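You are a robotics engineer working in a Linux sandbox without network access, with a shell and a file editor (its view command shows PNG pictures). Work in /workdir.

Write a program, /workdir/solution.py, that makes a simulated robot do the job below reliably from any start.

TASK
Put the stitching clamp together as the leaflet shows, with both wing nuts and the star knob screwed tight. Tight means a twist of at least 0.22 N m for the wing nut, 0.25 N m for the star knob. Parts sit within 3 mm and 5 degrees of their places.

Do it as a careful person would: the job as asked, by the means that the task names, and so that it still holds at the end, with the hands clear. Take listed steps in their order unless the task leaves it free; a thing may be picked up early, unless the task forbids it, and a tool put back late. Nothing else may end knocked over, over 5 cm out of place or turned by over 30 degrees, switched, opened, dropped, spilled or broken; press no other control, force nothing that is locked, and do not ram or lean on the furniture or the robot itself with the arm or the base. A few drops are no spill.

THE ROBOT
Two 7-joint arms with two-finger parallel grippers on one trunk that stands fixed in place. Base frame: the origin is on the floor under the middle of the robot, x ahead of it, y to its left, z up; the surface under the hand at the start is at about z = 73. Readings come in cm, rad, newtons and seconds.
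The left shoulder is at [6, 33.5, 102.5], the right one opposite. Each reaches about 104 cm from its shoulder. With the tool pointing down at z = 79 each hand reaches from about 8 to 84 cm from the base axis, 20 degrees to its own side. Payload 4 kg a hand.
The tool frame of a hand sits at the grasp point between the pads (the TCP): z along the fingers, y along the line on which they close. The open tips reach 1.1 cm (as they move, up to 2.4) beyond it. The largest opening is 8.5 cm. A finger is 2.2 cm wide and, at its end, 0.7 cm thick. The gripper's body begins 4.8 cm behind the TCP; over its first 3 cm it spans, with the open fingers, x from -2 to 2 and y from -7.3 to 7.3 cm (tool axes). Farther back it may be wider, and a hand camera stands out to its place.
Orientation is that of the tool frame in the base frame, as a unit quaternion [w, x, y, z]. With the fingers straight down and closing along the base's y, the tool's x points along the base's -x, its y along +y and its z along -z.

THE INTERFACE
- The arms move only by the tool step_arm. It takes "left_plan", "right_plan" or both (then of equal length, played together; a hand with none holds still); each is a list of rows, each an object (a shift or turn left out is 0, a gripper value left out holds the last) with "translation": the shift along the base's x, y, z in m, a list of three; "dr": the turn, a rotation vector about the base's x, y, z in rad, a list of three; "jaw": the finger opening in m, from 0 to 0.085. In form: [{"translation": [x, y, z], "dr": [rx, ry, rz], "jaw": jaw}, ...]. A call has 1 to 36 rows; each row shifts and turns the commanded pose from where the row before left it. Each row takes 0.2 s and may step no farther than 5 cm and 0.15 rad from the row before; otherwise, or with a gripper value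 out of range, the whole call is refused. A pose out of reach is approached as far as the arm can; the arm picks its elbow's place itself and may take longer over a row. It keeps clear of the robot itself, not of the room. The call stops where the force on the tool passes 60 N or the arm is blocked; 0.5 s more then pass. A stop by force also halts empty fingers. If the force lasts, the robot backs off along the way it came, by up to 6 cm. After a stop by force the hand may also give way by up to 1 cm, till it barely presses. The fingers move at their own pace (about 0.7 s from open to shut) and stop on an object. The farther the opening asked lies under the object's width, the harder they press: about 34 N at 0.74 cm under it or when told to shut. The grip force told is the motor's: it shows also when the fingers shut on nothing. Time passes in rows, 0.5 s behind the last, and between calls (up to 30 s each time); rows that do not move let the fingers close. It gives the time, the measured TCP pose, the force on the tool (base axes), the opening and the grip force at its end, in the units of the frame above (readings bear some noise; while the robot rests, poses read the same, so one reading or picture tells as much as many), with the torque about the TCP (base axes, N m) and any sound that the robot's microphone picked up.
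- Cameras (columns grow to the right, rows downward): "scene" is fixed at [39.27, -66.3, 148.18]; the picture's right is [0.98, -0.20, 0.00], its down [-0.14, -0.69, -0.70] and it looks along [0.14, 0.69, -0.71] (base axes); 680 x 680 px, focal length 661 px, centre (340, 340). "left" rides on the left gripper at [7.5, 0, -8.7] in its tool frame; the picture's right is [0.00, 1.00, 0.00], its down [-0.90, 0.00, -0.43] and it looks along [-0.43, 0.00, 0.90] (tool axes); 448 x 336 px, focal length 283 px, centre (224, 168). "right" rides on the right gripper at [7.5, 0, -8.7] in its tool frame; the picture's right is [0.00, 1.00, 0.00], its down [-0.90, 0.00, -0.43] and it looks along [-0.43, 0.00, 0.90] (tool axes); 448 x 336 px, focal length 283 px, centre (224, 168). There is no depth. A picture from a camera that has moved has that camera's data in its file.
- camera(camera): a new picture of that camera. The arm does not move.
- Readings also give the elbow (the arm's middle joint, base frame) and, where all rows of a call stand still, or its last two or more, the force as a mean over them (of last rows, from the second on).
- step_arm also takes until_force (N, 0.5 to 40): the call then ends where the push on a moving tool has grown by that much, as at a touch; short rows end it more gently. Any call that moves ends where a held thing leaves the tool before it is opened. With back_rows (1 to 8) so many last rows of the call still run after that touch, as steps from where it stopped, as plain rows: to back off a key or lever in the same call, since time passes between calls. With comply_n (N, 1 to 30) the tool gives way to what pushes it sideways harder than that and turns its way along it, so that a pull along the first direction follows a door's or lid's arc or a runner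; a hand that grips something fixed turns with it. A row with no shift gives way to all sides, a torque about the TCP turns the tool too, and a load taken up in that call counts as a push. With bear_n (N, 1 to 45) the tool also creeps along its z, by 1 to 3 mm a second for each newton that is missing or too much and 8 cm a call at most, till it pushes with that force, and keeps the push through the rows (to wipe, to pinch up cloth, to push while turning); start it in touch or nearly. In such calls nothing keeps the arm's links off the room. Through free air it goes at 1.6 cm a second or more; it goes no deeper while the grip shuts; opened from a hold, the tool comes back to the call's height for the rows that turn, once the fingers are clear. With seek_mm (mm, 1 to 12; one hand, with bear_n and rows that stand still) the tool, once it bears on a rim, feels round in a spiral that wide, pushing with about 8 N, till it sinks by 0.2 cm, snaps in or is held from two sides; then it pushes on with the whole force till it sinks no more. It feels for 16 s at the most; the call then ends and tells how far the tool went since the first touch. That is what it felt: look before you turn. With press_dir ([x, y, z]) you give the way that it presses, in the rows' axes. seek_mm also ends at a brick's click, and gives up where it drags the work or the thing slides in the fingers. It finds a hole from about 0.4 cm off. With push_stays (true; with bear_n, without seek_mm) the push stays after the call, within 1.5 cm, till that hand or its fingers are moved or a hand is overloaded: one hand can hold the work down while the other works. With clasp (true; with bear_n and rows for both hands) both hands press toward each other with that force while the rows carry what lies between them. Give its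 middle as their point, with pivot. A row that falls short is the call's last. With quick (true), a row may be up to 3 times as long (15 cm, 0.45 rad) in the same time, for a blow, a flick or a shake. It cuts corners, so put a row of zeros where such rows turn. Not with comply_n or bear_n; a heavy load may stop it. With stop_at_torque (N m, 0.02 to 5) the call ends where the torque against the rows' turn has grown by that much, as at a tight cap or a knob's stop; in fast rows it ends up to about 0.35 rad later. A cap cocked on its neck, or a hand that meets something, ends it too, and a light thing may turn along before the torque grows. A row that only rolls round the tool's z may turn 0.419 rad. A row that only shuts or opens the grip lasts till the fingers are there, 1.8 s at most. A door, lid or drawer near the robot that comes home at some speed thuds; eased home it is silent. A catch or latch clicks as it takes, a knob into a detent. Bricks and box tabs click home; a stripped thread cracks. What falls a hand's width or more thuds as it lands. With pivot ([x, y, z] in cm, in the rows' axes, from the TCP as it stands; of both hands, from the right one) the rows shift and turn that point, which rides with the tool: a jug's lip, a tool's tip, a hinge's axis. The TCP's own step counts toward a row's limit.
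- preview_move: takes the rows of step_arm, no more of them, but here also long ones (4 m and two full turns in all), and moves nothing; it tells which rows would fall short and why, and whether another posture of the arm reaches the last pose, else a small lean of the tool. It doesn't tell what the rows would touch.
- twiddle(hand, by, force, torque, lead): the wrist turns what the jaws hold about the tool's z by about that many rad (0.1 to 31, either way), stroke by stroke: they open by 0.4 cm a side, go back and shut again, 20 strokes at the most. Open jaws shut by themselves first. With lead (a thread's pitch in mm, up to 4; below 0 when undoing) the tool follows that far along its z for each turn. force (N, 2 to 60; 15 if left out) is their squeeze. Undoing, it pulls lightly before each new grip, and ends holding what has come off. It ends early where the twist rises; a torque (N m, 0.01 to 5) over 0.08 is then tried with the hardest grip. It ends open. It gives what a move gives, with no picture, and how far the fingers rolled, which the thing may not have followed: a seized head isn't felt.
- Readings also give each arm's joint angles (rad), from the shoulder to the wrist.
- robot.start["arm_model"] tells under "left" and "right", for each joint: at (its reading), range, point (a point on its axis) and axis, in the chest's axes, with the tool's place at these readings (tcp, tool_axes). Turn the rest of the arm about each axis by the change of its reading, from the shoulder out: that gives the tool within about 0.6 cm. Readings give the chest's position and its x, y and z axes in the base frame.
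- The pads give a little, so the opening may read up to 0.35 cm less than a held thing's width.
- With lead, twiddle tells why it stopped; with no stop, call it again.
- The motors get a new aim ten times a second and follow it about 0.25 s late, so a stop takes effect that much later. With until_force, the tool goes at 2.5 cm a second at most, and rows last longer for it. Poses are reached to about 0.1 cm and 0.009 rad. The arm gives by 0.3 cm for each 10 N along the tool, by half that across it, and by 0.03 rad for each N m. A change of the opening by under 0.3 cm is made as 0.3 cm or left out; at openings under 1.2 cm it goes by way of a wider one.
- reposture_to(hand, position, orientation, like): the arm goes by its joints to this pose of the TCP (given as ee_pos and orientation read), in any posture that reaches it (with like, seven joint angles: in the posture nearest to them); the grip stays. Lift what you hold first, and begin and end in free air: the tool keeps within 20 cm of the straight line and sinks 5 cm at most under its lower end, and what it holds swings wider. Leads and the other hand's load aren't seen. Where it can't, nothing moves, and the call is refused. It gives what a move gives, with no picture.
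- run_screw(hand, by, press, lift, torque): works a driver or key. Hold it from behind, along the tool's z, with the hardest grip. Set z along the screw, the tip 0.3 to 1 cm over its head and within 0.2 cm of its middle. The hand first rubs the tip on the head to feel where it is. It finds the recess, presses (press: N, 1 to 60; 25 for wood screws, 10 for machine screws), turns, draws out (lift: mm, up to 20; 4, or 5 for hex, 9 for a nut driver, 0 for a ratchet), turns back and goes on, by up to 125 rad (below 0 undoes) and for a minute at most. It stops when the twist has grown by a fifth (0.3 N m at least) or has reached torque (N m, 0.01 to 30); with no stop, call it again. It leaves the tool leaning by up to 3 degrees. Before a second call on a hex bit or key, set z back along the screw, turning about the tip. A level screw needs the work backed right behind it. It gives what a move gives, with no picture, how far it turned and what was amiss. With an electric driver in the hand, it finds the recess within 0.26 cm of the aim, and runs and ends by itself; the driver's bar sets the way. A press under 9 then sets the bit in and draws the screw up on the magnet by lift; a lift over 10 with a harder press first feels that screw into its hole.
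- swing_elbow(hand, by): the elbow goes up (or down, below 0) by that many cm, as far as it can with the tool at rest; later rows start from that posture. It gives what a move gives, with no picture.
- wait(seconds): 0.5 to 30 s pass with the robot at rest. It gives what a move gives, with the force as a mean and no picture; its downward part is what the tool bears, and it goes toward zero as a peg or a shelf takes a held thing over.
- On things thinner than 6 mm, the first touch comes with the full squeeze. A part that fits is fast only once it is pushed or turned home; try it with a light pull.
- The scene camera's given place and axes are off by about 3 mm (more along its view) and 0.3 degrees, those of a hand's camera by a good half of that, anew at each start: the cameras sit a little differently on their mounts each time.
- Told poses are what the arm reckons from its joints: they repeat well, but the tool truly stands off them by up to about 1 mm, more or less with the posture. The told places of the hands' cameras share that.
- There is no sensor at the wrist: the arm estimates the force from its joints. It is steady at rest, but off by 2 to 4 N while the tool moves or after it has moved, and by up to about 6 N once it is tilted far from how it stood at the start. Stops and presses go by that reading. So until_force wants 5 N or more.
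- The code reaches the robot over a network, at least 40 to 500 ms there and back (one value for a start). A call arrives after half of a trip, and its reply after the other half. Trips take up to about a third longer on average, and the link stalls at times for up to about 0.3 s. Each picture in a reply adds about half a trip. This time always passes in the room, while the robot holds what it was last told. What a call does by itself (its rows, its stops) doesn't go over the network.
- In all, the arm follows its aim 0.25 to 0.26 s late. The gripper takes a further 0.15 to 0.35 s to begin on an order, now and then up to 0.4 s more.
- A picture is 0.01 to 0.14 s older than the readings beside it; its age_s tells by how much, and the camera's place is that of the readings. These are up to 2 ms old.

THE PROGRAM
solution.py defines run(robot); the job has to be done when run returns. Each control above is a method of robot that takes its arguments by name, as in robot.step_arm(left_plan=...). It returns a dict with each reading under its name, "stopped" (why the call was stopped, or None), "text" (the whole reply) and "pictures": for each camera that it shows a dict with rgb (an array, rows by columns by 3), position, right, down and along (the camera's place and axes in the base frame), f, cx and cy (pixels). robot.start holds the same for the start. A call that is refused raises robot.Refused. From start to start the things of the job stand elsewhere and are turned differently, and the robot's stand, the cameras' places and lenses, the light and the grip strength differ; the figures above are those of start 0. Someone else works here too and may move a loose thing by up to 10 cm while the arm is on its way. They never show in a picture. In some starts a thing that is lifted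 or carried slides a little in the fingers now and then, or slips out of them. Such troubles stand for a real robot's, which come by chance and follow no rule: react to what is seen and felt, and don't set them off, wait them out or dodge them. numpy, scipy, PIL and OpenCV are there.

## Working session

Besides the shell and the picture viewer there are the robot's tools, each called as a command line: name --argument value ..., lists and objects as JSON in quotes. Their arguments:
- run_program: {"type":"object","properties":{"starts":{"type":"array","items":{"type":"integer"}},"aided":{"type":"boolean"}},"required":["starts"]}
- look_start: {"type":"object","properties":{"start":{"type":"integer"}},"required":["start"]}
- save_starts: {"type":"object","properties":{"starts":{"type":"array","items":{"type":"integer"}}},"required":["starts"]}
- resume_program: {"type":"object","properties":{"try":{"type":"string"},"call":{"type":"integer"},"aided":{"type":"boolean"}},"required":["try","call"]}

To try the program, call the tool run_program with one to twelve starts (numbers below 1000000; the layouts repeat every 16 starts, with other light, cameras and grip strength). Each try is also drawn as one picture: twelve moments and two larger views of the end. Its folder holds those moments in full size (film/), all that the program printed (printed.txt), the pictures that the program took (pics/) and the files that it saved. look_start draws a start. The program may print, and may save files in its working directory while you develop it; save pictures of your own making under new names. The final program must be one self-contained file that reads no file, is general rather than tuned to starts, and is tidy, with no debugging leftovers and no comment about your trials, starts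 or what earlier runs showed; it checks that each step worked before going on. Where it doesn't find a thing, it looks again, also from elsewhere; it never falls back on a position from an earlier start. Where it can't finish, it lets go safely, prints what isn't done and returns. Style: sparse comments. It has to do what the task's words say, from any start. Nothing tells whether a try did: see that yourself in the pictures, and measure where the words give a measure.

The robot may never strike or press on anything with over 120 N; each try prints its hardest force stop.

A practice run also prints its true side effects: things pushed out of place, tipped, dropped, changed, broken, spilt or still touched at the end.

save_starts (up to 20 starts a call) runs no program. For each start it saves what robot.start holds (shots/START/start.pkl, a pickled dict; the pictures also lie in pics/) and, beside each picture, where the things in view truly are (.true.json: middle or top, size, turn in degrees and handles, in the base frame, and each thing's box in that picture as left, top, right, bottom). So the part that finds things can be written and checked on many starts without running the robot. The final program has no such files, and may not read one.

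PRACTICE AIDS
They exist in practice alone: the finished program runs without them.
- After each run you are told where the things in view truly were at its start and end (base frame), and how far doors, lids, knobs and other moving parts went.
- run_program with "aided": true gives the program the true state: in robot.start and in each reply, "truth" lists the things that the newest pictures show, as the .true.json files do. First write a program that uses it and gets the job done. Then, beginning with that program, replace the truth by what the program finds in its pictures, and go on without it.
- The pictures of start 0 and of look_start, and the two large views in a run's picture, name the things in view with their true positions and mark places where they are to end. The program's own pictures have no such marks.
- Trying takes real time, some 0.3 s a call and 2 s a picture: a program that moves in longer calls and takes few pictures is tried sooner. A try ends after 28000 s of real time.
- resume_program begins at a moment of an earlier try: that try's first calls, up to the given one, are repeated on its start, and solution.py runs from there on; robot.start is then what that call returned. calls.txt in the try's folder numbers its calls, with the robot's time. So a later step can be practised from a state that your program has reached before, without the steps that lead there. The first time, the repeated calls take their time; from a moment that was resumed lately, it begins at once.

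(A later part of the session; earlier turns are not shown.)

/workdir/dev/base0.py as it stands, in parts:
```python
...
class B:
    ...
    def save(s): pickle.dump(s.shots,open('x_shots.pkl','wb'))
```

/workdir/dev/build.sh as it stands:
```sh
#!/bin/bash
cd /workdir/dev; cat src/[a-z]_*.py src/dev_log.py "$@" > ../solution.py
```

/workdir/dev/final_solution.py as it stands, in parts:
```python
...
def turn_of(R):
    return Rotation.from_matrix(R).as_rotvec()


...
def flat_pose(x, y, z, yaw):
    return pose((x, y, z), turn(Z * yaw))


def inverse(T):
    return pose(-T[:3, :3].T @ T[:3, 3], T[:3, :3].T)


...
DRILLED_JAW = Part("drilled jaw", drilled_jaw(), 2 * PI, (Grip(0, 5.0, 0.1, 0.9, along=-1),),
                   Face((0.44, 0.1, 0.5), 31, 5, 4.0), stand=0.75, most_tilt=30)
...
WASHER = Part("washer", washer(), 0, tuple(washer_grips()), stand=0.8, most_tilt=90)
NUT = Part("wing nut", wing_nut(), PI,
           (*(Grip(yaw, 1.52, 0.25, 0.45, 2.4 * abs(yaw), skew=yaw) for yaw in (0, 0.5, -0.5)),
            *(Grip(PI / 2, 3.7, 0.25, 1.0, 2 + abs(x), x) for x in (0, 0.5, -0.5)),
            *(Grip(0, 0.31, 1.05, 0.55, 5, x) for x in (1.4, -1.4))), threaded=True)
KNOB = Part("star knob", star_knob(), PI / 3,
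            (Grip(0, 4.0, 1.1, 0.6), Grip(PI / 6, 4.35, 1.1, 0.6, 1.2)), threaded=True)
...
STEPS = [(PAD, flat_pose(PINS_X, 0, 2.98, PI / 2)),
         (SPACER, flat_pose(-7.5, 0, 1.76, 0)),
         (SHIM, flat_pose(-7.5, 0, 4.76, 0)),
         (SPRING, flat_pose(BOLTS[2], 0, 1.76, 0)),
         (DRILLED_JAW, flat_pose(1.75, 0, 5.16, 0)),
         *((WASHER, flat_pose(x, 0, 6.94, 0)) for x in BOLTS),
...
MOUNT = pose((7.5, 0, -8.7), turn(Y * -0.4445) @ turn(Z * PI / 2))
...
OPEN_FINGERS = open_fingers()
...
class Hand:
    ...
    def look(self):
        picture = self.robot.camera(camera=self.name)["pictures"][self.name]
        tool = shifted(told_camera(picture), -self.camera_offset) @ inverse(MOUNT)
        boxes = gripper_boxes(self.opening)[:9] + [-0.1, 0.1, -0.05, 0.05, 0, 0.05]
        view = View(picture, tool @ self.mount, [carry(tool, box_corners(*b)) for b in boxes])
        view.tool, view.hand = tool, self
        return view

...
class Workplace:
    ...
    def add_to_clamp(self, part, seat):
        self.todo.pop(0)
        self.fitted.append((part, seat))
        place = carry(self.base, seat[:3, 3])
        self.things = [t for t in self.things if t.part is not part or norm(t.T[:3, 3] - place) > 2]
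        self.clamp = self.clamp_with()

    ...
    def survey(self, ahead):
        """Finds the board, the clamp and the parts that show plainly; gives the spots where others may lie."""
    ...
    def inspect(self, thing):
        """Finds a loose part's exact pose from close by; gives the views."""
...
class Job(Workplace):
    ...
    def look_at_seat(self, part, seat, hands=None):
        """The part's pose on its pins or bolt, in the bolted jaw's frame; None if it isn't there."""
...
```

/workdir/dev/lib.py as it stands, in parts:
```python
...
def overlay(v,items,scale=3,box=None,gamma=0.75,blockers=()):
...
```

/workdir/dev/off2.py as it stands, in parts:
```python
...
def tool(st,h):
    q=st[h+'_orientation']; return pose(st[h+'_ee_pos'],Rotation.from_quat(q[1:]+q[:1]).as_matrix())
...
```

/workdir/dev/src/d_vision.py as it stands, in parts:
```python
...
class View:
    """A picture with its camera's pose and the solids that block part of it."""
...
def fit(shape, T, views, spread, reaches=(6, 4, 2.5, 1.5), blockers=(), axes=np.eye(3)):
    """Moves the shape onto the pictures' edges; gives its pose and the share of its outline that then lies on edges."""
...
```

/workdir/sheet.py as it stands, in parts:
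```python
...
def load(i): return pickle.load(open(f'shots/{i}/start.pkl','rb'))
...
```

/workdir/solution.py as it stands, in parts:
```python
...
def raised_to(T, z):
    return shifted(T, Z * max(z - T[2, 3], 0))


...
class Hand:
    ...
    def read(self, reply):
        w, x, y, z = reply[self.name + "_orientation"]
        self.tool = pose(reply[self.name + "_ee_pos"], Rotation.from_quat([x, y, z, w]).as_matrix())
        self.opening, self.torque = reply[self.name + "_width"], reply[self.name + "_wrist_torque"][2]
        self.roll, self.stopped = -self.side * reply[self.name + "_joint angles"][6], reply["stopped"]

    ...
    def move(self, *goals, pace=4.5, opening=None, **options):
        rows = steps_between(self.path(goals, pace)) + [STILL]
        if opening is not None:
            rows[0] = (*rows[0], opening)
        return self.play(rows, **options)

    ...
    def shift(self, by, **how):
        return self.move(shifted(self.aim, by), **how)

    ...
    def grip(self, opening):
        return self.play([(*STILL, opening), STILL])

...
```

```bash
cd /workdir/dev/src; cat g_plan.py; sed -n '/^def fit/,$p' d_vision.py; cat ../ed.py
```

```text
# ---------------------------------------------------------------- room to move, and ways to grasp

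class Relief:
    """The heights of all that stands on the table, widened by each of a few margins."""

    MARGINS, COSTS, ORIGIN = (0.25, 0.5, 1.2, 2.2), (NEVER, 3, 1, 0.3, 0), np.array([0, -90])

    def __init__(self, bodies):
        top = np.full((720, 480), BOARD_TOP - BOARD_THICKNESS, np.float32)
        for corners in bodies:
            (i0, j0), (i1, j1) = self.cells(np.array([corners.min(0), corners.max(0)]))
            xy = np.dstack(np.meshgrid(np.arange(i0, i1 + 1), np.arange(j0, j1 + 1))) * CELL + self.ORIGIN
            planes = half_spaces(corners)
            up = planes[:, 2] > -1e-4
            z = -(xy @ planes[:, :2].T + planes[:, 3]) / np.where(up, np.maximum(planes[:, 2], 1e-4), planes[:, 2])
            high, low = z[..., up].min(-1), z[..., ~up].max(-1)
            top[j0:j1 + 1, i0:i1 + 1] = np.maximum(top[j0:j1 + 1, i0:i1 + 1], np.where(high >= low, high, 0))
        self.maps = [cv2.dilate(top, disc(margin)) for margin in self.MARGINS]

    def cells(self, points):
        return np.clip(np.rint((points[:, :2] - self.ORIGIN) / CELL).astype(int), 0, (479, 719))

    def heights(self, points, level=0):
        i, j = self.cells(points).T
        return self.maps[level][j, i]

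    def gap(self, T, cloud, level=0):
        """How far the cloud stays above things, beyond the margin of that level."""
        points = carry(T, cloud[:, :3])
        return float((points[:, 2] - self.heights(points, level) - self.MARGINS[level] * cloud[:, 3]).min())

    def tightness(self, T, cloud):
        return self.COSTS[next((level for level in range(4) if self.gap(T, cloud, level) < 0), 4)]

    def room(self, ground):
        """For each cell, how far the ground at this height goes on to all sides."""
        return cv2.distanceTransform(np.uint8(np.abs(self.maps[0] - ground) < 0.3), cv2.DIST_L2, 5) * CELL

    def open_places(self):
        room = self.room(BOARD_TOP)
        y, x = np.indices(room.shape) * CELL + self.ORIGIN[::-1, None, None]
        score = (np.minimum(room, 7) + 3 - 0.06 * np.hypot(x - 47, y)) * (room > 2.5)
        return [np.array(at) * CELL + self.ORIGIN for best, at in peaks(score, 7, 7) if best > 0]


def cloud_of(part, T=np.eye(4)):
    points = carry(T, np.vstack([part.shape.points, part.shape.hull]))
    return np.column_stack([points, np.ones(len(points))])


Grasp = namedtuple("Grasp", "T grip pitch opening cost grounded", defaults=(False,))
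Load = namedtuple("Load", "part held width")


@dataclass(eq=False)
class Thing:
    part: Part
    T: np.ndarray
    relays: int = 0
    misses: int = 0
    doubt: np.ndarray = None

    def middle(self):
        return carry(self.T, self.part.shape.middle)


@functools.lru_cache(None)
def grasps_of(part):
    """Poses of the tool in the part's frame, closing level and pitched about the pads' middle."""
    grasps, yaws = [], np.arange(0, 2 * PI - 0.01, min(part.period, PI) or PI / 6)
    for grip, play, yaw in itertools.product(part.grips, (2.0, 1.0), yaws):
        for pitch in grip.pitches:
            height = grip.tips + abs(math.cos(pitch)) + abs(math.sin(pitch))
            pads = turn(Z * yaw * (not part.period)) @ (grip.along, 0, height)
            R = turn(Z * (grip.yaw + yaw)) @ turn(Y * pitch) @ DOWN
            T = pose(pads, R) @ pose(Z * (1 - finger_reach(grip.width)))
            grasps.append(Grasp(T, grip, pitch, round(grip.width + play, 1), grip.cost + 0.8 * (2 - play)))
    return grasps


def settled(grasp):
    """The tool's pose on the part once the fingers have turned it square."""
    return flat_pose(0, 0, 0, -grasp.grip.skew) @ grasp.T


def levelled(part, T):
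    """A round part's pose, turned about its axis so that its y is level."""
    if part.period:
        return T
    return T @ flat_pose(0, 0, 0, math.atan2(T[2, 1], T[2, 0]) if tilt_of(T) > 0.1 else -yaw_of(T))


class Planner:
    """Weighs ways to take up one part and to put it on its seat or down elsewhere."""

    SCREW_START = 4.0

    def __init__(self, hands, part, relief, seat):
        self.hands, self.part, self.relief, self.seat, self.known = hands, part, relief, seat, {}

    def cost_at(self, hand, T, opening):
        key = (hand.name, opening, (T.round(2) + 0.0).tobytes())
            cost = hand.strain(T)
            self.known[key] = cost if cost == NEVER else cost + self.relief.tightness(T, gripper_cloud(opening))

    def take(self, hand, grasp, T):
        """The cost of taking the part from T, and the grasp, raised off the ground if need be."""
        tool, grip = T @ grasp.T, grasp.grip
        if tool[2, 2] > -0.48 or abs(tool[2, 1]) > 0.5:
            return NEVER, grasp
        lift = max(0, *(0.04 - self.relief.gap(tool, gripper_cloud(opening, 2) * [1, 1, 1, 0])
                        for opening in (grasp.opening, grip.width)))
        if lift > grip.spare:
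            return NEVER, grasp
        tool = shifted(tool, Z * lift)
        cost = self.cost_at(hand, tool, grasp.opening) + 0.3 * self.cost_at(hand, tool @ pose(-6 * Z), grasp.opening)
        raised = grasp._replace(T=inverse(T) @ tool, grounded=lift > 0 >= grip.tips)
        return cost + grasp.cost + lift + 2 * abs(tool[2, 1]), raised

    def takes(self, T):
        poses = [T]
        if not self.part.period and tilt_of(T) > 1.2:
            poses.append(T @ pose(Z * 2 * self.part.shape.middle[2], turn(Y * PI)))
        found = [(*self.take(hand, grasp, T), hand, T)
                 for T, hand, grasp in itertools.product(poses, self.hands, grasps_of(self.part))]
        return sorted((one for one in found if one[0] < NEVER), key=lambda one: one[0])

    def ease(self, thing):
        return min([NEVER] + [cost for cost, *_ in self.takes(thing.T)])

    def mount(self, hand, grasp):
        """The cost of seating the part with this grasp, and the best of the seat's equal turns."""
        part, best = self.part, (NEVER, 0)
        if abs(grasp.pitch) > (0 if part.threaded else 1) or grasp.grip.cost >= 2:
            return best
        free = part.threaded or not part.period
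        for yaw in np.arange(0, 2 * PI - 0.01, PI / 6 if free else part.period):
            tool = shifted(self.seat @ flat_pose(0, 0, 0, yaw) @ settled(grasp), Z * 0.6)
            others = [turned(tool, self.seat[:3, 3], -Z * a) for a in (1, 2, 3, self.SCREW_START) if part.threaded]
            cost = max(self.cost_at(hand, T, grasp.opening) for T in (tool, shifted(tool, Z * 6), *others))
            cost += 2 * abs(grasp.pitch) + 0.4 * abs(tool[:3, 0] @ self.seat[:3, 1]) * free
            if part.threaded and cost < NEVER:
                posture = hand.posture(tool)
                cost += NEVER if posture.yaw - posture.middle < self.SCREW_START - 2.65 else 0
            best = min(best, (cost, yaw))
        return best

    def direct_ways(self, T):
        """Ways straight to the seat: (cost, hand, the part's pose, grasp, turn of the seat)."""
        if tilt_of(T) > 0.1 and self.part not in (SPRING, WASHER):
            return []
        ways = []
        for cost, grasp, hand, start in self.takes(T):
            more, yaw = self.mount(hand, grasp)
            ways.append((cost + more, hand, start, grasp, yaw))
        return sorted((way for way in ways if way[0] < NEVER), key=lambda way: way[0])

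    def set_downs(self, hand, grasp, lean):
        """Ways to stand the part on the board with the tool at this lean: (cost, the part's pose)."""
        shape, grasp = self.part.shape, grasp._replace(T=settled(grasp))
        R = turn(Y * lean) @ DOWN @ grasp.T[:3, :3].T
        foot = pose(-(R @ shape.middle) * [1, 1, 0] - Z * (shape.hull @ R[2]).min(), R)
        outline = cloud_of(self.part)[::5] * [1, 1, 1, 0]
        for place, yaw in itertools.product(self.relief.open_places, np.arange(12) * PI / 6):
            T = flat_pose(*place, BOARD_TOP, yaw) @ foot
            cost = self.take(hand, grasp, T)[0]
            if cost < NEVER:
                yield cost + self.relief.tightness(shifted(T, Z * 0.1), outline), T

    def relay_ways(self, thing):
        """Ways to put the part down where it can be taken on or stood up: (cost, hand, pose, grasp, new pose)."""
        def tipping(tilt):
            if tilt < (0.52 if self.part is NUT else 0.27):
                return 16 * tilt
            return 15 + 8 * (tilt if thing.relays else abs(tilt - tilt_of(thing.T)))

        def onward(T):
            options = mountable if tilt_of(T) < 0.52 else righting
            T = flat_pose(*T[:3, 3], yaw_of(T)) if options is mountable else T
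            key = (T.round(1) + 0.0).tobytes()
                self.known[key] = min([40] + [cost + self.take(hand, grasp, T)[0] for cost, hand, grasp in options])

        plain = [(hand, grasp) for hand in self.hands for grasp in grasps_of(self.part)
                 if grasp.opening > grasp.grip.width + 1.5]
        mountable = sorted(((self.mount(*one)[0], *one) for one in plain), key=lambda one: one[0])[:16]
        righting = [(3 * abs(grasp.pitch), hand, grasp) for hand, grasp in plain
                    if 0.5 < abs(grasp.pitch) < 1.3 and not grasp.grip.skew]
        takes = sorted(self.takes(thing.T), key=lambda one: one[0] + tipping(max(abs(one[1].pitch) - 0.75, 0)))
        ways = []
        for cost, grasp, hand, start in takes[:10]:
            leans = {float(np.clip(grasp.pitch, -most, most)) for most in (1.0, 0.75, 0.5)}
            if abs(grasp.pitch) > 1:
                leans.add(float(np.clip(grasp.pitch - math.copysign(tilt_of(start), grasp.pitch), -1, 1)))
            downs = [(more + tipping(tilt_of(T)) + 0.5 * abs(lean) + onward(T), T)
                     for lean in leans for more, T in self.set_downs(hand, grasp, lean)]
            ways += [(cost + more, hand, start, grasp, T) for more, T in sorted(downs, key=lambda one: one[0])[:2]]
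        return sorted((way for way in ways if way[0] < NEVER), key=lambda way: way[0])

    def slides(self, thing, low):
        """Shifts that take the part into the open and at most graze the low bodies: (cost, shift)."""
        points, slides = carry(thing.T, self.part.shape.points[::3]), []
        foot = points[:, 2].min()
        on_table = foot < BOARD_TOP - 0.7
        ground = BOARD_TOP - BOARD_THICKNESS * on_table
        room = self.relief.room(ground) - norm(np.ptp(points[:, :2], axis=0)) / 2.8
        for direction in at_height(circle(1, 36), 0):
            shifts = np.arange(25 if direction[0] > -0.1 or not on_table else 1)[:, None] * direction
            blocked = np.array([np.mean(low.heights(points + shift) > foot + 0.3) for shift in shifts])
            grazed = np.maximum.accumulate(blocked - np.minimum.accumulate(blocked))
            i, j = self.relief.cells(thing.middle() + shifts).T
            costs = 0.15 * np.arange(len(shifts)) + 10 * (blocked + 2 * grazed) - np.minimum(room[j, i], 4)
            costs -= 3 * abs(direction @ thing.T[:3, 2])
            slides += [(cost, shift) for cost, shift in zip(costs[3:], shifts[3:][grazed[3:] < 0.15])]
        lying = raised_to(flat_pose(*thing.T[:2, 3], 0, yaw_of(thing.T)), ground - self.part.shape.hull[:, 2].min())
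        return [(cost + min(self.ease(Thing(self.part, shifted(lying, shift))), 10), shift)
                for cost, shift in sorted(slides, key=lambda one: one[0])[:36:3]]

    def touches(self, points, surface):
        """Ways to set the shut fingertips down on the surface at one of the points: (cost, hand, the tool's pose)."""
        edges = [(0, 0), (0, -0.9), (-0.25, -1.1), (-0.5, -1.1), (0, 0.9), (0.25, 1.1), (0.5, 1.1)]
        found = []
        for point, (pitch, x), yaw in itertools.product(points, edges, np.arange(12) * PI / 6):
            T = pose(point, turn(Z * yaw) @ turn(Y * pitch) @ DOWN) @ pose((x, 0, -finger_reach(0)))
            T = shifted(T, -Z * surface.gap(T, gripper_cloud(0, 2) * [1, 1, 1, 0]))
            cost = 0.3 * norm(point - points[0]) + abs(pitch) + 0.3 * abs(x) + 2 * (T[2, 3] - BOARD_TOP)
            found += [(cost + self.cost_at(hand, T, 0), hand, T) for hand in self.hands]
        return sorted((one for one in found if one[0] < NEVER), key=lambda one: one[0])[:20]

    def drags(self, thing, low, ground):
        """Ways to slide the part with shut fingers, from behind or from above: (cost, hand, the tool's pose, shift)."""
        shape, middle, ways = self.part.shape, thing.middle(), []
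        surface = Relief(shape.at(thing.T) + [corners + Z * 0.04 for corners in ground])
        offsets = box_corners(-0.3, 0.3, -0.3, 0.3, 0, 0)[::2] * np.ptp(shape.hull, axis=0)
        on_top = self.touches([middle, *carry(thing.T, shape.middle + offsets)], surface)
        for more, shift in self.slides(thing, low):
            back = -unit(shift)
            behind = middle + back * (((carry(thing.T, shape.hull) - middle) @ back).max() + 1.3)
            for cost, hand, T in on_top + (self.touches([behind], surface) if self.part is not WASHER else []):
                part_way = shift * min(1, 9 / norm(shift))
                cost += max(self.cost_at(hand, shifted(T, part_way * t), 0) for t in (0.25, 0.5, 0.75, 1))
                ways.append((cost + more, hand, T, part_way))
        return sorted((way for way in ways if way[0] < NEVER), key=lambda way: way[0])
def fit(shape, T, views, spread, reaches=(6, 4, 2.5, 1.5), blockers=(), axes=np.eye(3)):
    """Moves the shape onto the pictures' edges; gives its pose and the share of its outline that then lies on edges."""
    scale = np.kron(np.eye(2), axes) * spread
    so_far = np.zeros(6)
    for reach in reaches:
        points, gain, offsets, weights, clarity = matches(shape, T, views, reach, blockers)
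        middle = carry(T, shape.middle)
        J = np.hstack([gain, np.cross(points - middle, gain)]) @ scale
        step = robust_step(J, offsets, weights * clarity, so_far, reach)
        so_far += step
        T = shifted(turned(T, middle, (scale @ step)[3:]), (scale @ step)[:3])
    return T, agreement(shape, T, views, blockers)[0]


def best_fit(shape, guesses, views, spread, **how):
    return max((fit(shape, T, views, spread, **how) for T in guesses), key=lambda result: result[1])
def sub(f,a,b,n=1):
    f='/workdir/dev/src/'+f
    s=open(f).read(); assert s.count(a)==n,(f,a,s.count(a)); open(f,'w').write(s.replace(a,b))
def between(f,a,b,new):
    f='/workdir/dev/src/'+f
    s=open(f).read(); assert s.count(a)==1,(f,a,s.count(a)); i=s.index(a); j=s.index(b,i+1) if b else len(s); open(f,'w').write(s[:i]+new+s[j:])
```

save_starts --starts '[53,54,58,51]'

```text
shots/53: start.pkl, pics/000_scene.true.json, pics/000_right.true.json, pics/000_left.true.json
shots/54: start.pkl, pics/000_scene.true.json, pics/000_right.true.json, pics/000_left.true.json
shots/58: start.pkl, pics/000_scene.true.json, pics/000_right.true.json, pics/000_left.true.json
shots/51: start.pkl, pics/000_scene.true.json, pics/000_right.true.json, pics/000_left.true.json
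```

```bash
cd /workdir/dev; cp -r src src_028; cp ../solution.py final_028.py; cat > jam1.py <<'E'
def show(tag, r):
    t = {x["name"]: (np.round(x.get("centre", x.get("middle", [0])), 2).tolist(), x.get("turn")) for x in r.get("truth", []) if "jaw" in x["name"]}
    print(tag, r["clock"], r["right_ee_pos"], np.round(r["right_orientation"], 4), "F", r["right_force"], "M", r["right_wrist_torque"], r["right_width"], (r["stopped"] or "")[:90], t)
def run(robot):
    now = robot.start
    class Proxy:
        start = pickle.load(open("/workdir/shots/53/start.pkl", "rb"))
        def __getattr__(self, k): return getattr(robot, k)
    hand = Hand(Proxy(), "right"); hand.read(now); hand.aim = hand.tool
    show("start", now)
    show("cam", robot.camera(camera="right"))
    z0 = hand.tool[2, 3]
    hand.shift(Z * (-0.85), pace=0.12, until_force=5); show("touch", hand.reply)
    show("cam", robot.camera(camera="right"))
    hand.move(raised_to(hand.aim, z0 - 0.3 - 3.01 - 0.3), pace=0.4, until_force=10); show("push", hand.reply)
    r = robot.camera(camera="right"); show("cam", r); print(r["truth"][:3])
    hand.grip(hand.opening + 1.2); show("open", hand.reply)
    show("cam", robot.camera(camera="right"))
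    show("cam", robot.camera(camera="scene"))
E
./build.sh jam1.py
```

```text
(no output)
```

resume_program --try "028_start53" --call 227 --aided true

```text
start 53: the program crashed; ended at 471 s after 1 calls; force stops 0; side effects: clamp top is still touched; picture: runs/030_start53/film.png
truly, at the start (base frame, cm): bolted clamp jaw middle [51.5, -4.8, 78.6], turned -89.0 degrees; spacer block middle [57.4, 24.6, 76.0], turned -6.0 degrees; leather shim middle [46.5, 21.9, 75.5], turned -89.0 degrees; jaw pad middle [37.5, 21.7, 75.5], turned -89.0 degrees; clamp spring middle [60.9, -9.7, 76.2], turned 135.0 degrees; drilled clamp jaw middle [40.5, -4.7, 77.0], turned -89.0 degrees; clamp washer middle [38.5, -26.8, 75.4], turned -89.0 degrees; clamp washer middle [38.6, -32.3, 75.4], turned -89.0 degrees; clamp washer middle [38.7, -37.8, 75.4], turned -89.0 degrees; wing nut middle [31.3, -6.4, 74.2], turned -150.0 degrees; wing nut middle [61.2, -21.7, 75.5], turned -116.0 degrees; star knob middle [47.4, -32.3, 75.7], turned 102.0 degrees; stitching clamp work board middle [47.5, -5.6, 74.9], turned -89.0 degrees; stitching clamp leaflet middle [75.4, -6.6, 86.3], turned -90.0 degrees
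truly, at the end (base frame, cm): bolted clamp jaw middle [51.6, -4.8, 78.6], turned -89.0 degrees; spacer block middle [51.5, 2.7, 77.8], turned -89.0 degrees; leather shim middle [51.5, 2.7, 79.5], turned 91.0 degrees; jaw pad middle [51.9, -19.8, 77.7], turned -179.0 degrees; clamp spring middle [51.6, -9.7, 78.0], turned 138.0 degrees; drilled clamp jaw middle [51.5, -3.5, 83.1], turned 91.0 degrees; clamp washer middle [38.5, -26.8, 75.4], turned -89.0 degrees; clamp washer middle [38.6, -32.3, 75.4], turned -89.0 degrees; clamp washer middle [38.7, -37.8, 75.4], turned -89.0 degrees; wing nut middle [61.2, -21.7, 75.5], turned -116.0 degrees; star knob middle [47.4, -32.3, 75.7], turned 102.0 degrees; stitching clamp work board middle [47.5, -5.6, 74.9], turned -89.0 degrees; stitching clamp leaflet middle [75.4, -6.6, 86.3], turned -90.0 degrees
start 470.1 [51.26, -5.68, 85.32] [-0.005  0.713 -0.701 -0.003] F [-1.8, -0.8, -1.4] M [0.14, -0.34, 0.15] 5.0  {'bolted clamp jaw': ([51.6, -4.8, 78.6], None), 'jaw pad': ([51.9, -19.8, 77.7], None), 'drilled clamp jaw': ([51.5, -3.5, 83.1], None)}
Traceback (most recent call last):
  File "solution.py", line 1894, in run
    show("cam", robot.camera(camera="right"))
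    ~~~~^^^^^^^^^^^^^^^^^^^^^^^^^^^^^^^^^^^^^
  File "solution.py", line 1886, in show
    print(tag, r["clock"], r["right_ee_pos"], np.round(r["right_orientation"], 4), "F", r["right_force"], "M", r["right_wrist_torque"], r["right_width"], (r["stopped"] or "")[:90], t)
               ~^^^^^^^^^
KeyError: 'clock'
```

```bash
cd /workdir/dev; cp final_028.py ../solution.py; cat lib.py; sed -n '1,/^def fit/p' src/d_vision.py; cat off13.py | head -50
```

```text
"""offline helpers"""
import glob,pickle,sys,types
for _f in sorted(glob.glob('/workdir/dev/src/[a-z]_*.py')): exec(compile(open(_f).read(),_f,'exec'))
sys.path.insert(0,'/workdir/dev')
from util import grid
np.set_printoptions(precision=3,suppress=True,linewidth=200)
PARTS={p.name:p for p in (BOLTED_JAW,DRILLED_JAW,PAD,SPACER,SHIM,SPRING,WASHER,NUT,KNOB)}
SHAPES={k:p.shape for k,p in PARTS.items()}
def log(*a): print(*a)
def keep(*v): pass
def P(T):
    return f"[{T[0,3]:.2f} {T[1,3]:.2f} {T[2,3]:.2f} y{math.degrees(yaw_of(T)):.1f} t{math.degrees(tilt_of(T)):.1f}]"
def load_raw(run):
    out=[]
    with open(glob.glob(f'/workdir/runs/{run}*/views.pkl')[0],'rb') as f:
        while True:
            try: out.append(pickle.load(f))
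            except EOFError: break
    return out
def as_view(d):
    H,W=d['rgb'].shape[:2]
    v=View(dict(rgb=d['rgb'],f=d['f'],cx=W/2,cy=H/2),d['camera'],[carry(d['tool'],box_corners(*b)) for b in gripper_boxes(d['opening'])[:9]+[-0.1,0.1,-0.05,0.05,0,0.05]]); v.tool=d['tool']; v.opening=d['opening']; v.hand=d['hand']
    return v
def overlay(v,items,scale=3,box=None,gamma=0.75,blockers=()):
    im=cv2.resize((255*(v.rgb/255.)**gamma).astype('u1'),None,fx=scale,fy=scale,interpolation=cv2.INTER_CUBIC)
    allp=[]
    for k,(sh,T) in enumerate(items):
        sh=SHAPES[sh] if isinstance(sh,str) else sh
        uv=(v.outline(sh,T,blockers)[1]+.5)*scale-.5
        for u in uv:
            cv2.circle(im,(int(u[0]+.5),int(u[1]+.5)),0 if scale<3 else 1,[(255,0,0),(255,0,255),(0,255,255),(255,255,0)][k%4],-1)
        allp.append(uv)
    if box:
        c=allp[0].mean(0) if len(allp[0]) else np.array(im.shape[1::-1])/2
        x=int(np.clip(c[0]-box/2,0,im.shape[1]-box)); y=int(np.clip(c[1]-box/2,0,im.shape[0]-box)); im=im[y:y+box,x:x+box]
    return im
TRUE={'bolted clamp jaw':'bolted jaw','drilled clamp jaw':'drilled jaw','jaw pad':'jaw pad','spacer block':'spacer','leather shim':'shim','clamp spring':'spring','clamp washer':'washer','wing nut':'wing nut','star knob':'star knob','stitching clamp work board':'board','stitching clamp leaflet':'leaflet'}
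def survey_set(n):
    folder=glob.glob(f'/workdir/runs/0[01][09]_start{n}')[0]
    meta=pickle.load(open(folder+'/meta.pkl','rb'))
    V=[as_view(d) for d in load_raw(folder.split('/')[-1]+'/../'+folder.split('/')[-1][:-0 or None])] if False else []
    with open(folder+'/views.pkl','rb') as f:
        while True:
            try: V.append(as_view(pickle.load(f)))
            except EOFError: break
    things={}
    for t in meta['things']: things.setdefault(TRUE[t['name']],[]).append(t)
    return V,meta['tags'],things,meta
DEV = {}


# ---------------------------------------------------------------- fitting shapes to pictures

# how far a fit may shift and turn a thing along x, y and z
LEVEL, LEANING = (0.3, 0.3, 0.005, 0.002, 0.002, 0.15), (0.3, 0.3, 0.2, 0.15, 0.15, 0.15)


def told_camera(picture):
    axes = np.stack([picture["right"], picture["down"], picture["along"]], 1)
    return pose(picture["position"], Rotation.from_matrix(axes).as_matrix())


def tint_of(rgb):
    light = np.log(cv2.GaussianBlur(rgb.astype(np.float32), (0, 0), 1.0) + 1)
    return np.dstack([light[..., 0] - light[..., 1], light[..., 1] - light[..., 2], light[..., 1]])


class View:
    """A picture with its camera's pose and the solids that block part of it."""

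    def __init__(self, picture, camera, covers=()):
        self.rgb, self.f = np.ascontiguousarray(picture["rgb"][..., :3]), picture["f"]
        self.centre = np.array([picture["cx"], picture["cy"]]) - 0.5
        self.size = np.array(self.rgb.shape[1::-1])
        self.camera, self.covers, self.fingers = camera, covers, [half_spaces(c) for c in covers]
        smooth = 20 * np.sqrt(cv2.GaussianBlur(self.rgb.astype(np.float32), (0, 0), 0.7) + 20)
        self.gx, self.gy = cv2.Scharr(smooth, -1, 1, 0) / 32, cv2.Scharr(smooth, -1, 0, 1) / 32
        self.grain = float(np.median(np.linalg.norm(self.gx[::3, ::3], axis=2)))
        tint = tint_of(self.rgb)
        self.green = (tint[..., 0] < -0.13) & (tint[..., 1] > -0.04) & (tint[..., 2] > 2.7)
        board = np.median(tint[self.green], 0) if self.green.sum() > 2000 else np.float32([-0.28, 0.1, 4.55])
        self.tint = tint - board
        self.maps = None
        self.scale = self.f / max(camera[2, 3] - BOARD_TOP, 10)

    def project(self, points):
        q = (np.asarray(points, float) - self.camera[:3, 3]) @ self.camera[:3, :3]
        return q[..., :2] / np.maximum(q[..., 2:], 1e-3) * self.f + self.centre

    def holds(self, pixels, margin=4):
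        return ((pixels > margin) & (pixels < self.size - 1 - margin)).all(-1)

    def shows(self, point):
        hidden = hidden_by(self.fingers, np.array([point]), self.camera[:3, 3])[0]
        return self.holds(self.project(point), 8) and not hidden

    def uncovered(self, covers=()):
        """1 where neither the fingers nor any of the given convex bodies show."""
        mask = np.ones(self.rgb.shape[:2], np.float32)
        for corners in [*self.covers, *covers]:
            outline = cv2.convexHull(np.clip(self.project(corners), -2e4, 2e4).astype(np.int32))
            cv2.fillConvexPoly(mask, outline, 0)
        return cv2.erode(mask, np.ones((5, 5)), borderValue=0)

    def clarity(self, strength):
        return np.clip((strength - 2 * self.grain) / (4 + 3 * self.grain), 0, 1)

    def edges_along(self, direction):
        """How clearly each pixel lies on an edge that runs in the given direction of the picture."""
        c, s = (float(v) for v in unit(direction[:2]))
        over, along = (np.sqrt(((self.gx * a + self.gy * b) ** 2).sum(2)) for a, b in ((-s, c), (c, s)))
        return self.clarity(over - 0.8 * along)

    def busy(self):
        """How much edge there is round each pixel in all directions at once."""
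        xx, yy, xy = ((a * b).sum(2) for a, b in ((self.gx, self.gx), (self.gy, self.gy), (self.gx, self.gy)))
        weight = self.clarity(np.sqrt(xx + yy)) / (xx + yy + 1e-6)
        xx, yy, xy = (cv2.GaussianBlur(a * weight, (0, 0), 0.8 * self.scale) for a in (xx, yy, xy))
        return xx + yy - np.sqrt((xx - yy) ** 2 + 4 * xy ** 2)

    def merits(self, shape, R, places, blockers):
        """For many places close together: by how much the shape's outline there lies on edges more than by chance."""
        if self.maps is None:
            blur = max(1.0, 0.11 * self.scale)
            maps = [cv2.GaussianBlur(self.edges_along(turn(Z * k * PI / 8)[:, 1]), (0, 0), blur) for k in range(8)]
            self.maps = np.array([m - 0.5 * cv2.GaussianBlur(m, (0, 0), 6 * blur) - 0.1 / blur for m in maps])
        mean, middle = places.mean(0), R @ shape.middle
        _, pixels, normals, weights = self.outline(shape, pose(mean, R), blockers)
        bins = np.rint(np.arctan2(normals[:, 1], normals[:, 0]) * 8 / PI).astype(int) % 8
        shifts = np.rint(self.project(places + middle) - self.project(mean + middle)).astype(int)
        pixels, (width, height) = np.rint(pixels).astype(int), self.size
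        index = (bins * height + pixels[:, 1]) * width + pixels[:, 0] + (shifts[:, 1] * width + shifts[:, 0])[:, None]
        return self.maps.take(index, mode="clip") @ weights

    def nearest_edges(self, pixels, normals, reach):
        """For each pixel: how far along its normal the likeliest edge lies, and how strong that is."""
        steps = np.arange(-reach - 0.5, reach + 0.6, 0.5)
        sideways, slope = normals[:, ::-1] * [1, -1], 0
        for k in (-1, 0, 1):
            at = (pixels[:, None] + steps[:, None] * normals[:, None] + k * sideways[:, None]).astype(np.float32)
            gx, gy = (cv2.remap(g, at, None, cv2.INTER_CUBIC) for g in (self.gx, self.gy))
            slope = slope + gx * normals[:, None, :1] + gy * normals[:, None, 1:]
        strength = np.linalg.norm(slope, axis=2) / 3
        inner = strength[:, 1:-1]
        peak = (inner >= strength[:, :-2]) & (inner > strength[:, 2:])
        merit = peak * np.sqrt(inner) * np.exp(-0.5 * (steps[1:-1] / reach) ** 2)
        i, j = np.arange(len(pixels)), merit.argmax(1) + 1
        a, b, c = strength[i, j - 1], strength[i, j], strength[i, j + 1]
        return steps[j] + 0.25 * np.clip((a - c) / (a - 2 * b + c - 1e-9), -1, 1), b * (merit.max(1) > 0)

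    def outline(self, shape, T, blockers=()):
        """The shape's edge samples that this view shows: places, pixels, pixel normals and weights."""
        eye = self.camera[:3, 3]
        index, weights = shape.visible(carry(inverse(T), eye))
        points = carry(T, shape.points[index])
        pixels = self.project(points)
        along = self.project(points + 0.01 * shape.tangents[index] @ T[:3, :3].T) - pixels
        seen = self.holds(pixels) & ~hidden_by([*self.fingers, *blockers], points, eye)
        foreshortening = np.linalg.norm(along, axis=1) * np.linalg.norm(points - eye, axis=1) / (0.01 * self.f)
        weights = weights * np.minimum(foreshortening, 1)
        return points[seen], pixels[seen], unit(along[seen])[:, ::-1] * [1, -1], weights[seen]

    def match(self, shape, T, reach, blockers=()):
        """Outline points, the pixels that a cm's shift moves each, their offsets to edges, weights and clarity."""
        points, pixels, normals, weights = self.outline(shape, T, blockers)
        if not len(points):
            return np.zeros((0, 3)), np.zeros((0, 3)), np.zeros(0), np.zeros(0), np.zeros(0)
        offsets, strength = self.nearest_edges(pixels, normals, reach)
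        depth = (points - self.camera[:3, 3]) @ self.camera[:3, 2]
        gain = np.column_stack([normals * self.f, -(normals * (pixels - self.centre)).sum(1)]) / depth[:, None]
        return points, gain @ self.camera[:3, :3].T, offsets, weights, self.clarity(strength)


def robust_step(J, offsets, weights, so_far, reach):
    """A Gauss-Newton step in units of the prior's spread."""
    step = np.zeros(J.shape[1])
    for _ in range(5):
        w = weights / (1 + ((offsets - J @ step) / (0.3 * reach)) ** 2) / (0.5 * reach) ** 2
        step = np.linalg.solve((J.T * w) @ J + np.eye(len(step)), (J.T * w) @ offsets - so_far)
    return step


def matches(shape, T, views, reach, blockers):
    return map(np.concatenate, zip(*(view.match(shape, T, reach, blockers) for view in views)))


def agreement(shape, T, views, blockers=()):
    """The share of the visible outline that lies on an edge, and how much of the outline is visible."""
    _, _, offsets, weights, clarity = matches(shape, T, views, 1.5, blockers)
    on_edges = weights * clarity * np.exp(-0.5 * (offsets / 0.9) ** 2)
    return float(on_edges.sum() / (weights.sum() + 3)), float(weights.sum())


def fit(shape, T, views, spread, reaches=(6, 4, 2.5, 1.5), blockers=(), axes=np.eye(3)):
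exec(open('lib.py').read())
import time
ODD=pickle.load(open('odd_poses.pkl','rb'))
class Fake:
    class Refused(Exception): pass
    def __init__(s,start): s.start=start
def truth_pose(part,t,rng):
    yaw,tilt=math.radians(t['yaw']),math.radians(t['tilt'])
    a=rng.uniform(0,2*PI) if not part.face else 0
    R=turn(Z*yaw)@turn(tilt*np.array([math.cos(a),math.sin(a),0]))
    mid=part.shape.middle.copy()
    if part is BOLTED_JAW: mid[:2]=0
    T=pose(np.array(t['centre'])-R@mid,R)
    T[2,3]=t['foot_top_z'][0]-(part.shape.hull@R[2]).min()
    return levelled(part,T)
def world(n,rng):
    meta=pickle.load(open(glob.glob(f'/workdir/runs/0[01][09]_start{n}')[0]+'/meta.pkl','rb'))
    things={}
    for t in meta['things']: things.setdefault(TRUE[t['name']],[]).append(t)
    job=Job(Fake(meta['start']))
    b=things['board'][0]; job.board=flat_pose(*b['centre'][:2],BOARD_TOP,math.radians(wrapped(b['yaw']+90,180)-90))
    l=things['leaflet'][0]; job.leaflet=leaflet_at(flat_pose(*l['centre'][:2],73,math.radians(l['yaw']))@pose((0,-9.65,0)),45)
    job.base=truth_pose(BOLTED_JAW,things['bolted jaw'][0],rng)
    for k,ts in things.items():
        if k in PARTS and k!='bolted jaw':
            for i,t in enumerate(ts): job.things.append(Thing(PARTS[k],levelled(PARTS[k],ODD[n,k,i]) if t['tilt']>3 and (n,k,i) in ODD else truth_pose(PARTS[k],t,rng)))
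    return job
if __name__=='__main__':
  rng=np.random.default_rng(0)
  for n in map(int,sys.argv[1:]):
    job=world(n,rng); print('== layout',n%16,'base',P(job.base),'missing',[p.name for p in job.missing()])
    for part,seat in STEPS:
        c=[t for t in job.things if t.part is part]
        if not c: print('  none',part.name); job.add_to_clamp(part,seat); continue
        thing=c[0]
        for k in range(4):
            t0=time.time()
            pl=Planner(job.hands,part,Relief(job.bodies(thing)),job.base@seat)
            ways=pl.direct_ways(thing.T)
            if ways:
                w=ways[0]; (w[0]>3.3 or k) and print(f'  {part.name:12}',P(thing.T),f'direct {w[0]:.1f} {w[1].name} pitch {w[3].pitch} yaw{w[3].grip.yaw:.1f} al{w[3].grip.along} op{w[3].opening} n={len(ways)} {time.time()-t0:.1f}s'); break
            ways=pl.relay_ways(thing)
            if not ways: print(f'  {part.name:12}',P(thing.T),'NO WAY'); break
            w=ways[0]; print(f'  {part.name:12}',P(thing.T),f'RELAY {w[0]:.1f} {w[1].name} pitch {w[3].pitch} yaw{w[3].grip.yaw:.1f} al{w[3].grip.along} op{w[3].opening} ->',P(w[4]),f'{time.time()-t0:.1f}s')
            thing.T=levelled(part,flat_pose(*w[4][:3,3],yaw_of(w[4])) if tilt_of(w[4])<0.52 else w[4]); thing.relays+=1
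            if tilt_of(thing.T)<0.01: thing.T[2,3]=BOARD_TOP-part.shape.hull[:,2].min()
        job.things.remove(thing); job.add_to_clamp(part,seat)
```

```bash
cd /workdir/dev; export OMP_NUM_THREADS=1 OPENBLAS_NUM_THREADS=1; cat > replay.py <<'E'
exec(open('lib.py').read())
import json, time
from PIL import Image
class Fake:
    class Refused(Exception): pass
    def __init__(s,start): s.start=start
def job_of(n):
    fake=Fake(pickle.load(open(f'/workdir/shots/{n}/start.pkl','rb'))); job=Job(fake); job.fake=fake; return job
def pic(job,run,k,opening=8.5):
    f=glob.glob(f'/workdir/runs/{run}/pics/{k:03d}_*.png')[0]
    p=json.load(open(f[:-4]+'.json')); p['rgb']=np.array(Image.open(f).convert('RGB'))
    name='left' if 'left' in f else 'right'; hand=job.hands[name=='right']
    job.fake.camera=lambda camera: {'pictures':{name:p}}
    hand.opening=opening
    return hand.look()
E
cat > off31.py <<'E'
exec(open('replay.py').read())
job=job_of(53); R='028_start53'
first=[pic(job,R,k) for k in (8,11,13,15,20,23,25,27)]
job.overview=lambda a: first
job.survey(0)
for s in STEPS[:3]: job.add_to_clamp(*s)
job.things=[t for t in job.things if t.part in (DRILLED_JAW,WASHER,NUT,KNOB)]
job.base=flat_pose(51.6,-4.8,74.5,math.radians(-89.2))
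print('--- seat of spring')
for ks in ((210,212),(237,239)):
    job.look_round=lambda *a,**k: [pic(job,R,k) for k in ks]
    job.look_at_seat(*STEPS[3])
print('--- resurvey')
second=[pic(job,R,k) for k in (217,219,221,223,228,230,232,234)]
job.overview=lambda a: second
job.survey(0)
job.look_round=lambda *a,**k: [pic(job,R,k) for k in (241,243,245)]
t=[t for t in job.things if t.part is DRILLED_JAW][0]
job.inspect(t)
E
python3 off31.py
```

```text
SURVEY board [47.50 -5.56 74.50 y-89.1 t0.0] 0.64 base [51.54 -4.71 74.50 y-89.0 t0.1] 0.62
   drilled jaw [40.49 -4.68 76.85 y-88.9 t2.9] 0.61
   spacer [57.36 24.64 74.49 y-6.0 t0.0] 0.89
   shim [46.54 21.96 75.30 y-88.9 t0.0] 0.95
   jaw pad [37.53 21.81 75.30 y91.2 t0.0] 0.88
   leaflet [[-21.3, 17.9], [23.7, 16.7]]
   wing nut [60.79 -21.63 74.50 y64.2 t0.0]
   star knob [47.14 -32.25 74.50 y43.7 t0.0]
   washer [38.51 -37.79 75.30 y0.1 t0.0]
   washer [38.34 -32.32 75.30 y0.1 t0.0]
   washer [38.29 -26.89 75.30 y-0.6 t0.0]
--- seat of spring
  base [51.59 -4.78 74.65 y-89.1 t0.1] 0.56
  on seat spring [0.09 0.02 -0.08 y-0.1 t0.7] 0.62
  coloured True
  base [51.34 -4.87 74.66 y-88.4 t0.2] 0.6
  on seat spring [0.09 0.02 -0.03 y-0.1 t0.4] 0.64
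  coloured True
--- resurvey
SURVEY board [47.48 -5.54 74.50 y-89.1 t0.0] 0.61 base [51.60 -4.73 74.50 y-89.5 t0.1] 0.61
   drilled jaw [40.48 -1.67 76.83 y91.2 t1.2] 0.61
   star knob [47.11 -32.23 74.50 y43.6 t0.0]
   wing nut [60.77 -21.60 74.50 y64.1 t0.0]
   washer [38.50 -37.79 75.30 y-0.0 t0.0]
   washer [38.32 -32.31 75.30 y0.2 t0.0]
   washer [38.26 -26.86 75.30 y-0.7 t0.0]
  inspect drilled jaw [40.26 -1.91 76.84 y91.9 t1.3] 0.46
  singly [0.63 0.79 0.66]
  identify drilled jaw [40.30 -1.83 77.24 y91.7 t1.7] 0.62
```

```bash
cd /workdir/dev; export OMP_NUM_THREADS=1 OPENBLAS_NUM_THREADS=1; cat > off32.py <<'E'
exec(open('replay.py').read())
import os
ims=[]
for n in sorted(int(d) for d in os.listdir('/workdir/shots')):
    s=pickle.load(open(f'/workdir/shots/{n}/start.pkl','rb')); out=[]
    for name in ('left','right'):
        v=View(s['pictures'][name],MOUNT)
        T,share=fit(OPEN_FINGERS,np.eye(4),[v],[0.15,0.15,0.2]+[0.003]*3,(12,9,6,4,2.5,1.5))
        m=inverse(T)@MOUNT
        out.append(f"{name} d{(m[:3,3]-MOUNT[:3,3]).round(2)} r{np.degrees(turn_of(m[:3,:3]@MOUNT[:3,:3].T)).round(2)} {share:.2f} f{v.f:.0f}")
        if n in (53,58): ims.append(overlay(v,[(OPEN_FINGERS,T)],3)[500:])
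    print(n,*out)
Image.fromarray(np.vstack(ims)).save('/workdir/v/a.png')
E
python3 off32.py
```

```text
0 left d[ 0.   -0.05  0.13] r[-0.14  0.05  0.04] 0.95 f283 right d[-0.03 -0.01  0.13] r[-0.09 -0.02  0.08] 0.96 f283
1 left d[ 0.11  0.01 -0.27] r[ 0.02  0.02 -0.07] 0.91 f283 right d[ 0.05  0.1  -0.39] r[0.02 0.05 0.05] 0.95 f283
2 left d[-0.06 -0.05  0.21] r[ 0.    0.06 -0.  ] 0.96 f283 right d[-0.01  0.02 -0.09] r[-0.    0.    0.01] 0.95 f283
3 left d[-0.02 -0.04 -0.07] r[ 0.02  0.01 -0.03] 0.96 f283 right d[ 0.14  0.13 -0.18] r[ 0.07  0.04 -0.01] 0.95 f283
4 left d[-0.08  0.05 -0.08] r[-0.12 -0.02  0.07] 0.95 f283 right d[-0.01 -0.06 -0.05] r[-0.11 -0.    0.05] 0.95 f283
5 left d[-0.09  0.2   0.13] r[-0.01  0.06 -0.03] 0.94 f283 right d[-0.23  0.14  0.11] r[ 0.03 -0.01  0.02] 0.96 f283
6 left d[ 0.24  0.06 -0.18] r[-0.02  0.06  0.04] 0.95 f283 right d[-0.03 -0.    0.03] r[0.02 0.04 0.05] 0.94 f283
7 left d[ 0.24 -0.04 -0.03] r[-0.08 -0.01  0.02] 0.95 f283 right d[0.04 0.02 0.03] r[ 0.02  0.01 -0.02] 0.96 f283
8 left d[-0.05 -0.11  0.1 ] r[-0.05 -0.01 -0.04] 0.95 f283 right d[-0.08  0.22  0.5 ] r[-0.02 -0.02  0.06] 0.95 f283
9 left d[ 0.13  0.05 -0.23] r[-0.07 -0.03  0.02] 0.92 f283 right d[-0.16  0.04 -0.09] r[ 0.12  0.01 -0.1 ] 0.96 f283
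10 left d[-0.04 -0.16  0.29] r[-0.11  0.04  0.04] 0.94 f283 right d[ 0.01 -0.11 -0.01] r[-0.03  0.    0.07] 0.91 f283
11 left d[ 0.05  0.02 -0.17] r[-0.05 -0.06  0.02] 0.96 f283 right d[ 0.18 -0.05 -0.16] r[-0.12  0.04  0.12] 0.95 f283
12 left d[ 0.07 -0.05 -0.05] r[ 0.03  0.03 -0.06] 0.93 f283 right d[ 0.02 -0.17 -0.07] r[0.07 0.05 0.05] 0.95 f283
13 left d[-0.03  0.13 -0.05] r[-0.15  0.03  0.07] 0.95 f283 right d[ 0.01 -0.04  0.28] r[-0.01 -0.04  0.09] 0.95 f283
14 left d[-0.18 -0.01 -0.14] r[-0.07  0.01  0.04] 0.94 f283 right d[-0.02  0.05  0.02] r[ 0.   -0.03  0.05] 0.95 f283
15 left d[-0.09 -0.16  0.12] r[-0.14  0.03  0.13] 0.95 f283 right d[-0.06  0.08  0.06] r[ 0.11  0.   -0.07] 0.93 f283
33 left d[ 0.09  0.06 -0.06] r[ 0.09  0.06 -0.11] 0.96 f283 right d[-0.05 -0.15 -0.28] r[ 0.08 -0.02 -0.01] 0.95 f283
44 left d[0.08 0.21 0.31] r[-0.03 -0.05  0.01] 0.93 f283 right d[0.12 0.16 0.03] r[0.01 0.01 0.02] 0.96 f283
45 left d[-0.01 -0.04 -0.04] r[-0.09  0.03  0.06] 0.94 f283 right d[-0.04 -0.15 -0.03] r[0.03 0.01 0.07] 0.94 f283
47 left d[-0.06  0.19  0.29] r[ 0.05  0.06 -0.03] 0.94 f283 right d[-0.06  0.14 -0.08] r[-0.05 -0.04 -0.  ] 0.94 f283
51 left d[-0.18 -0.06  0.02] r[ 0.08  0.05 -0.11] 0.94 f283 right d[-0.08 -0.04  0.21] r[ 0.1  -0.04 -0.09] 0.96 f283
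53 left d[ 0.13  0.01 -0.33] r[ 0.15  0.04 -0.16] 0.95 f283 right d[-0.09 -0.05 -0.26] r[-0.01  0.03  0.1 ] 0.95 f283
54 left d[-0.16 -0.02  0.05] r[-0.13  0.01  0.05] 0.93 f283 right d[ 0.17  0.04 -0.39] r[0.07 0.01 0.  ] 0.96 f283
58 left d[-0.09 -0.03 -0.09] r[-0.11  0.06  0.05] 0.92 f283 right d[ 0.09 -0.1  -0.16] r[-0.11  0.03  0.07] 0.94 f283
```

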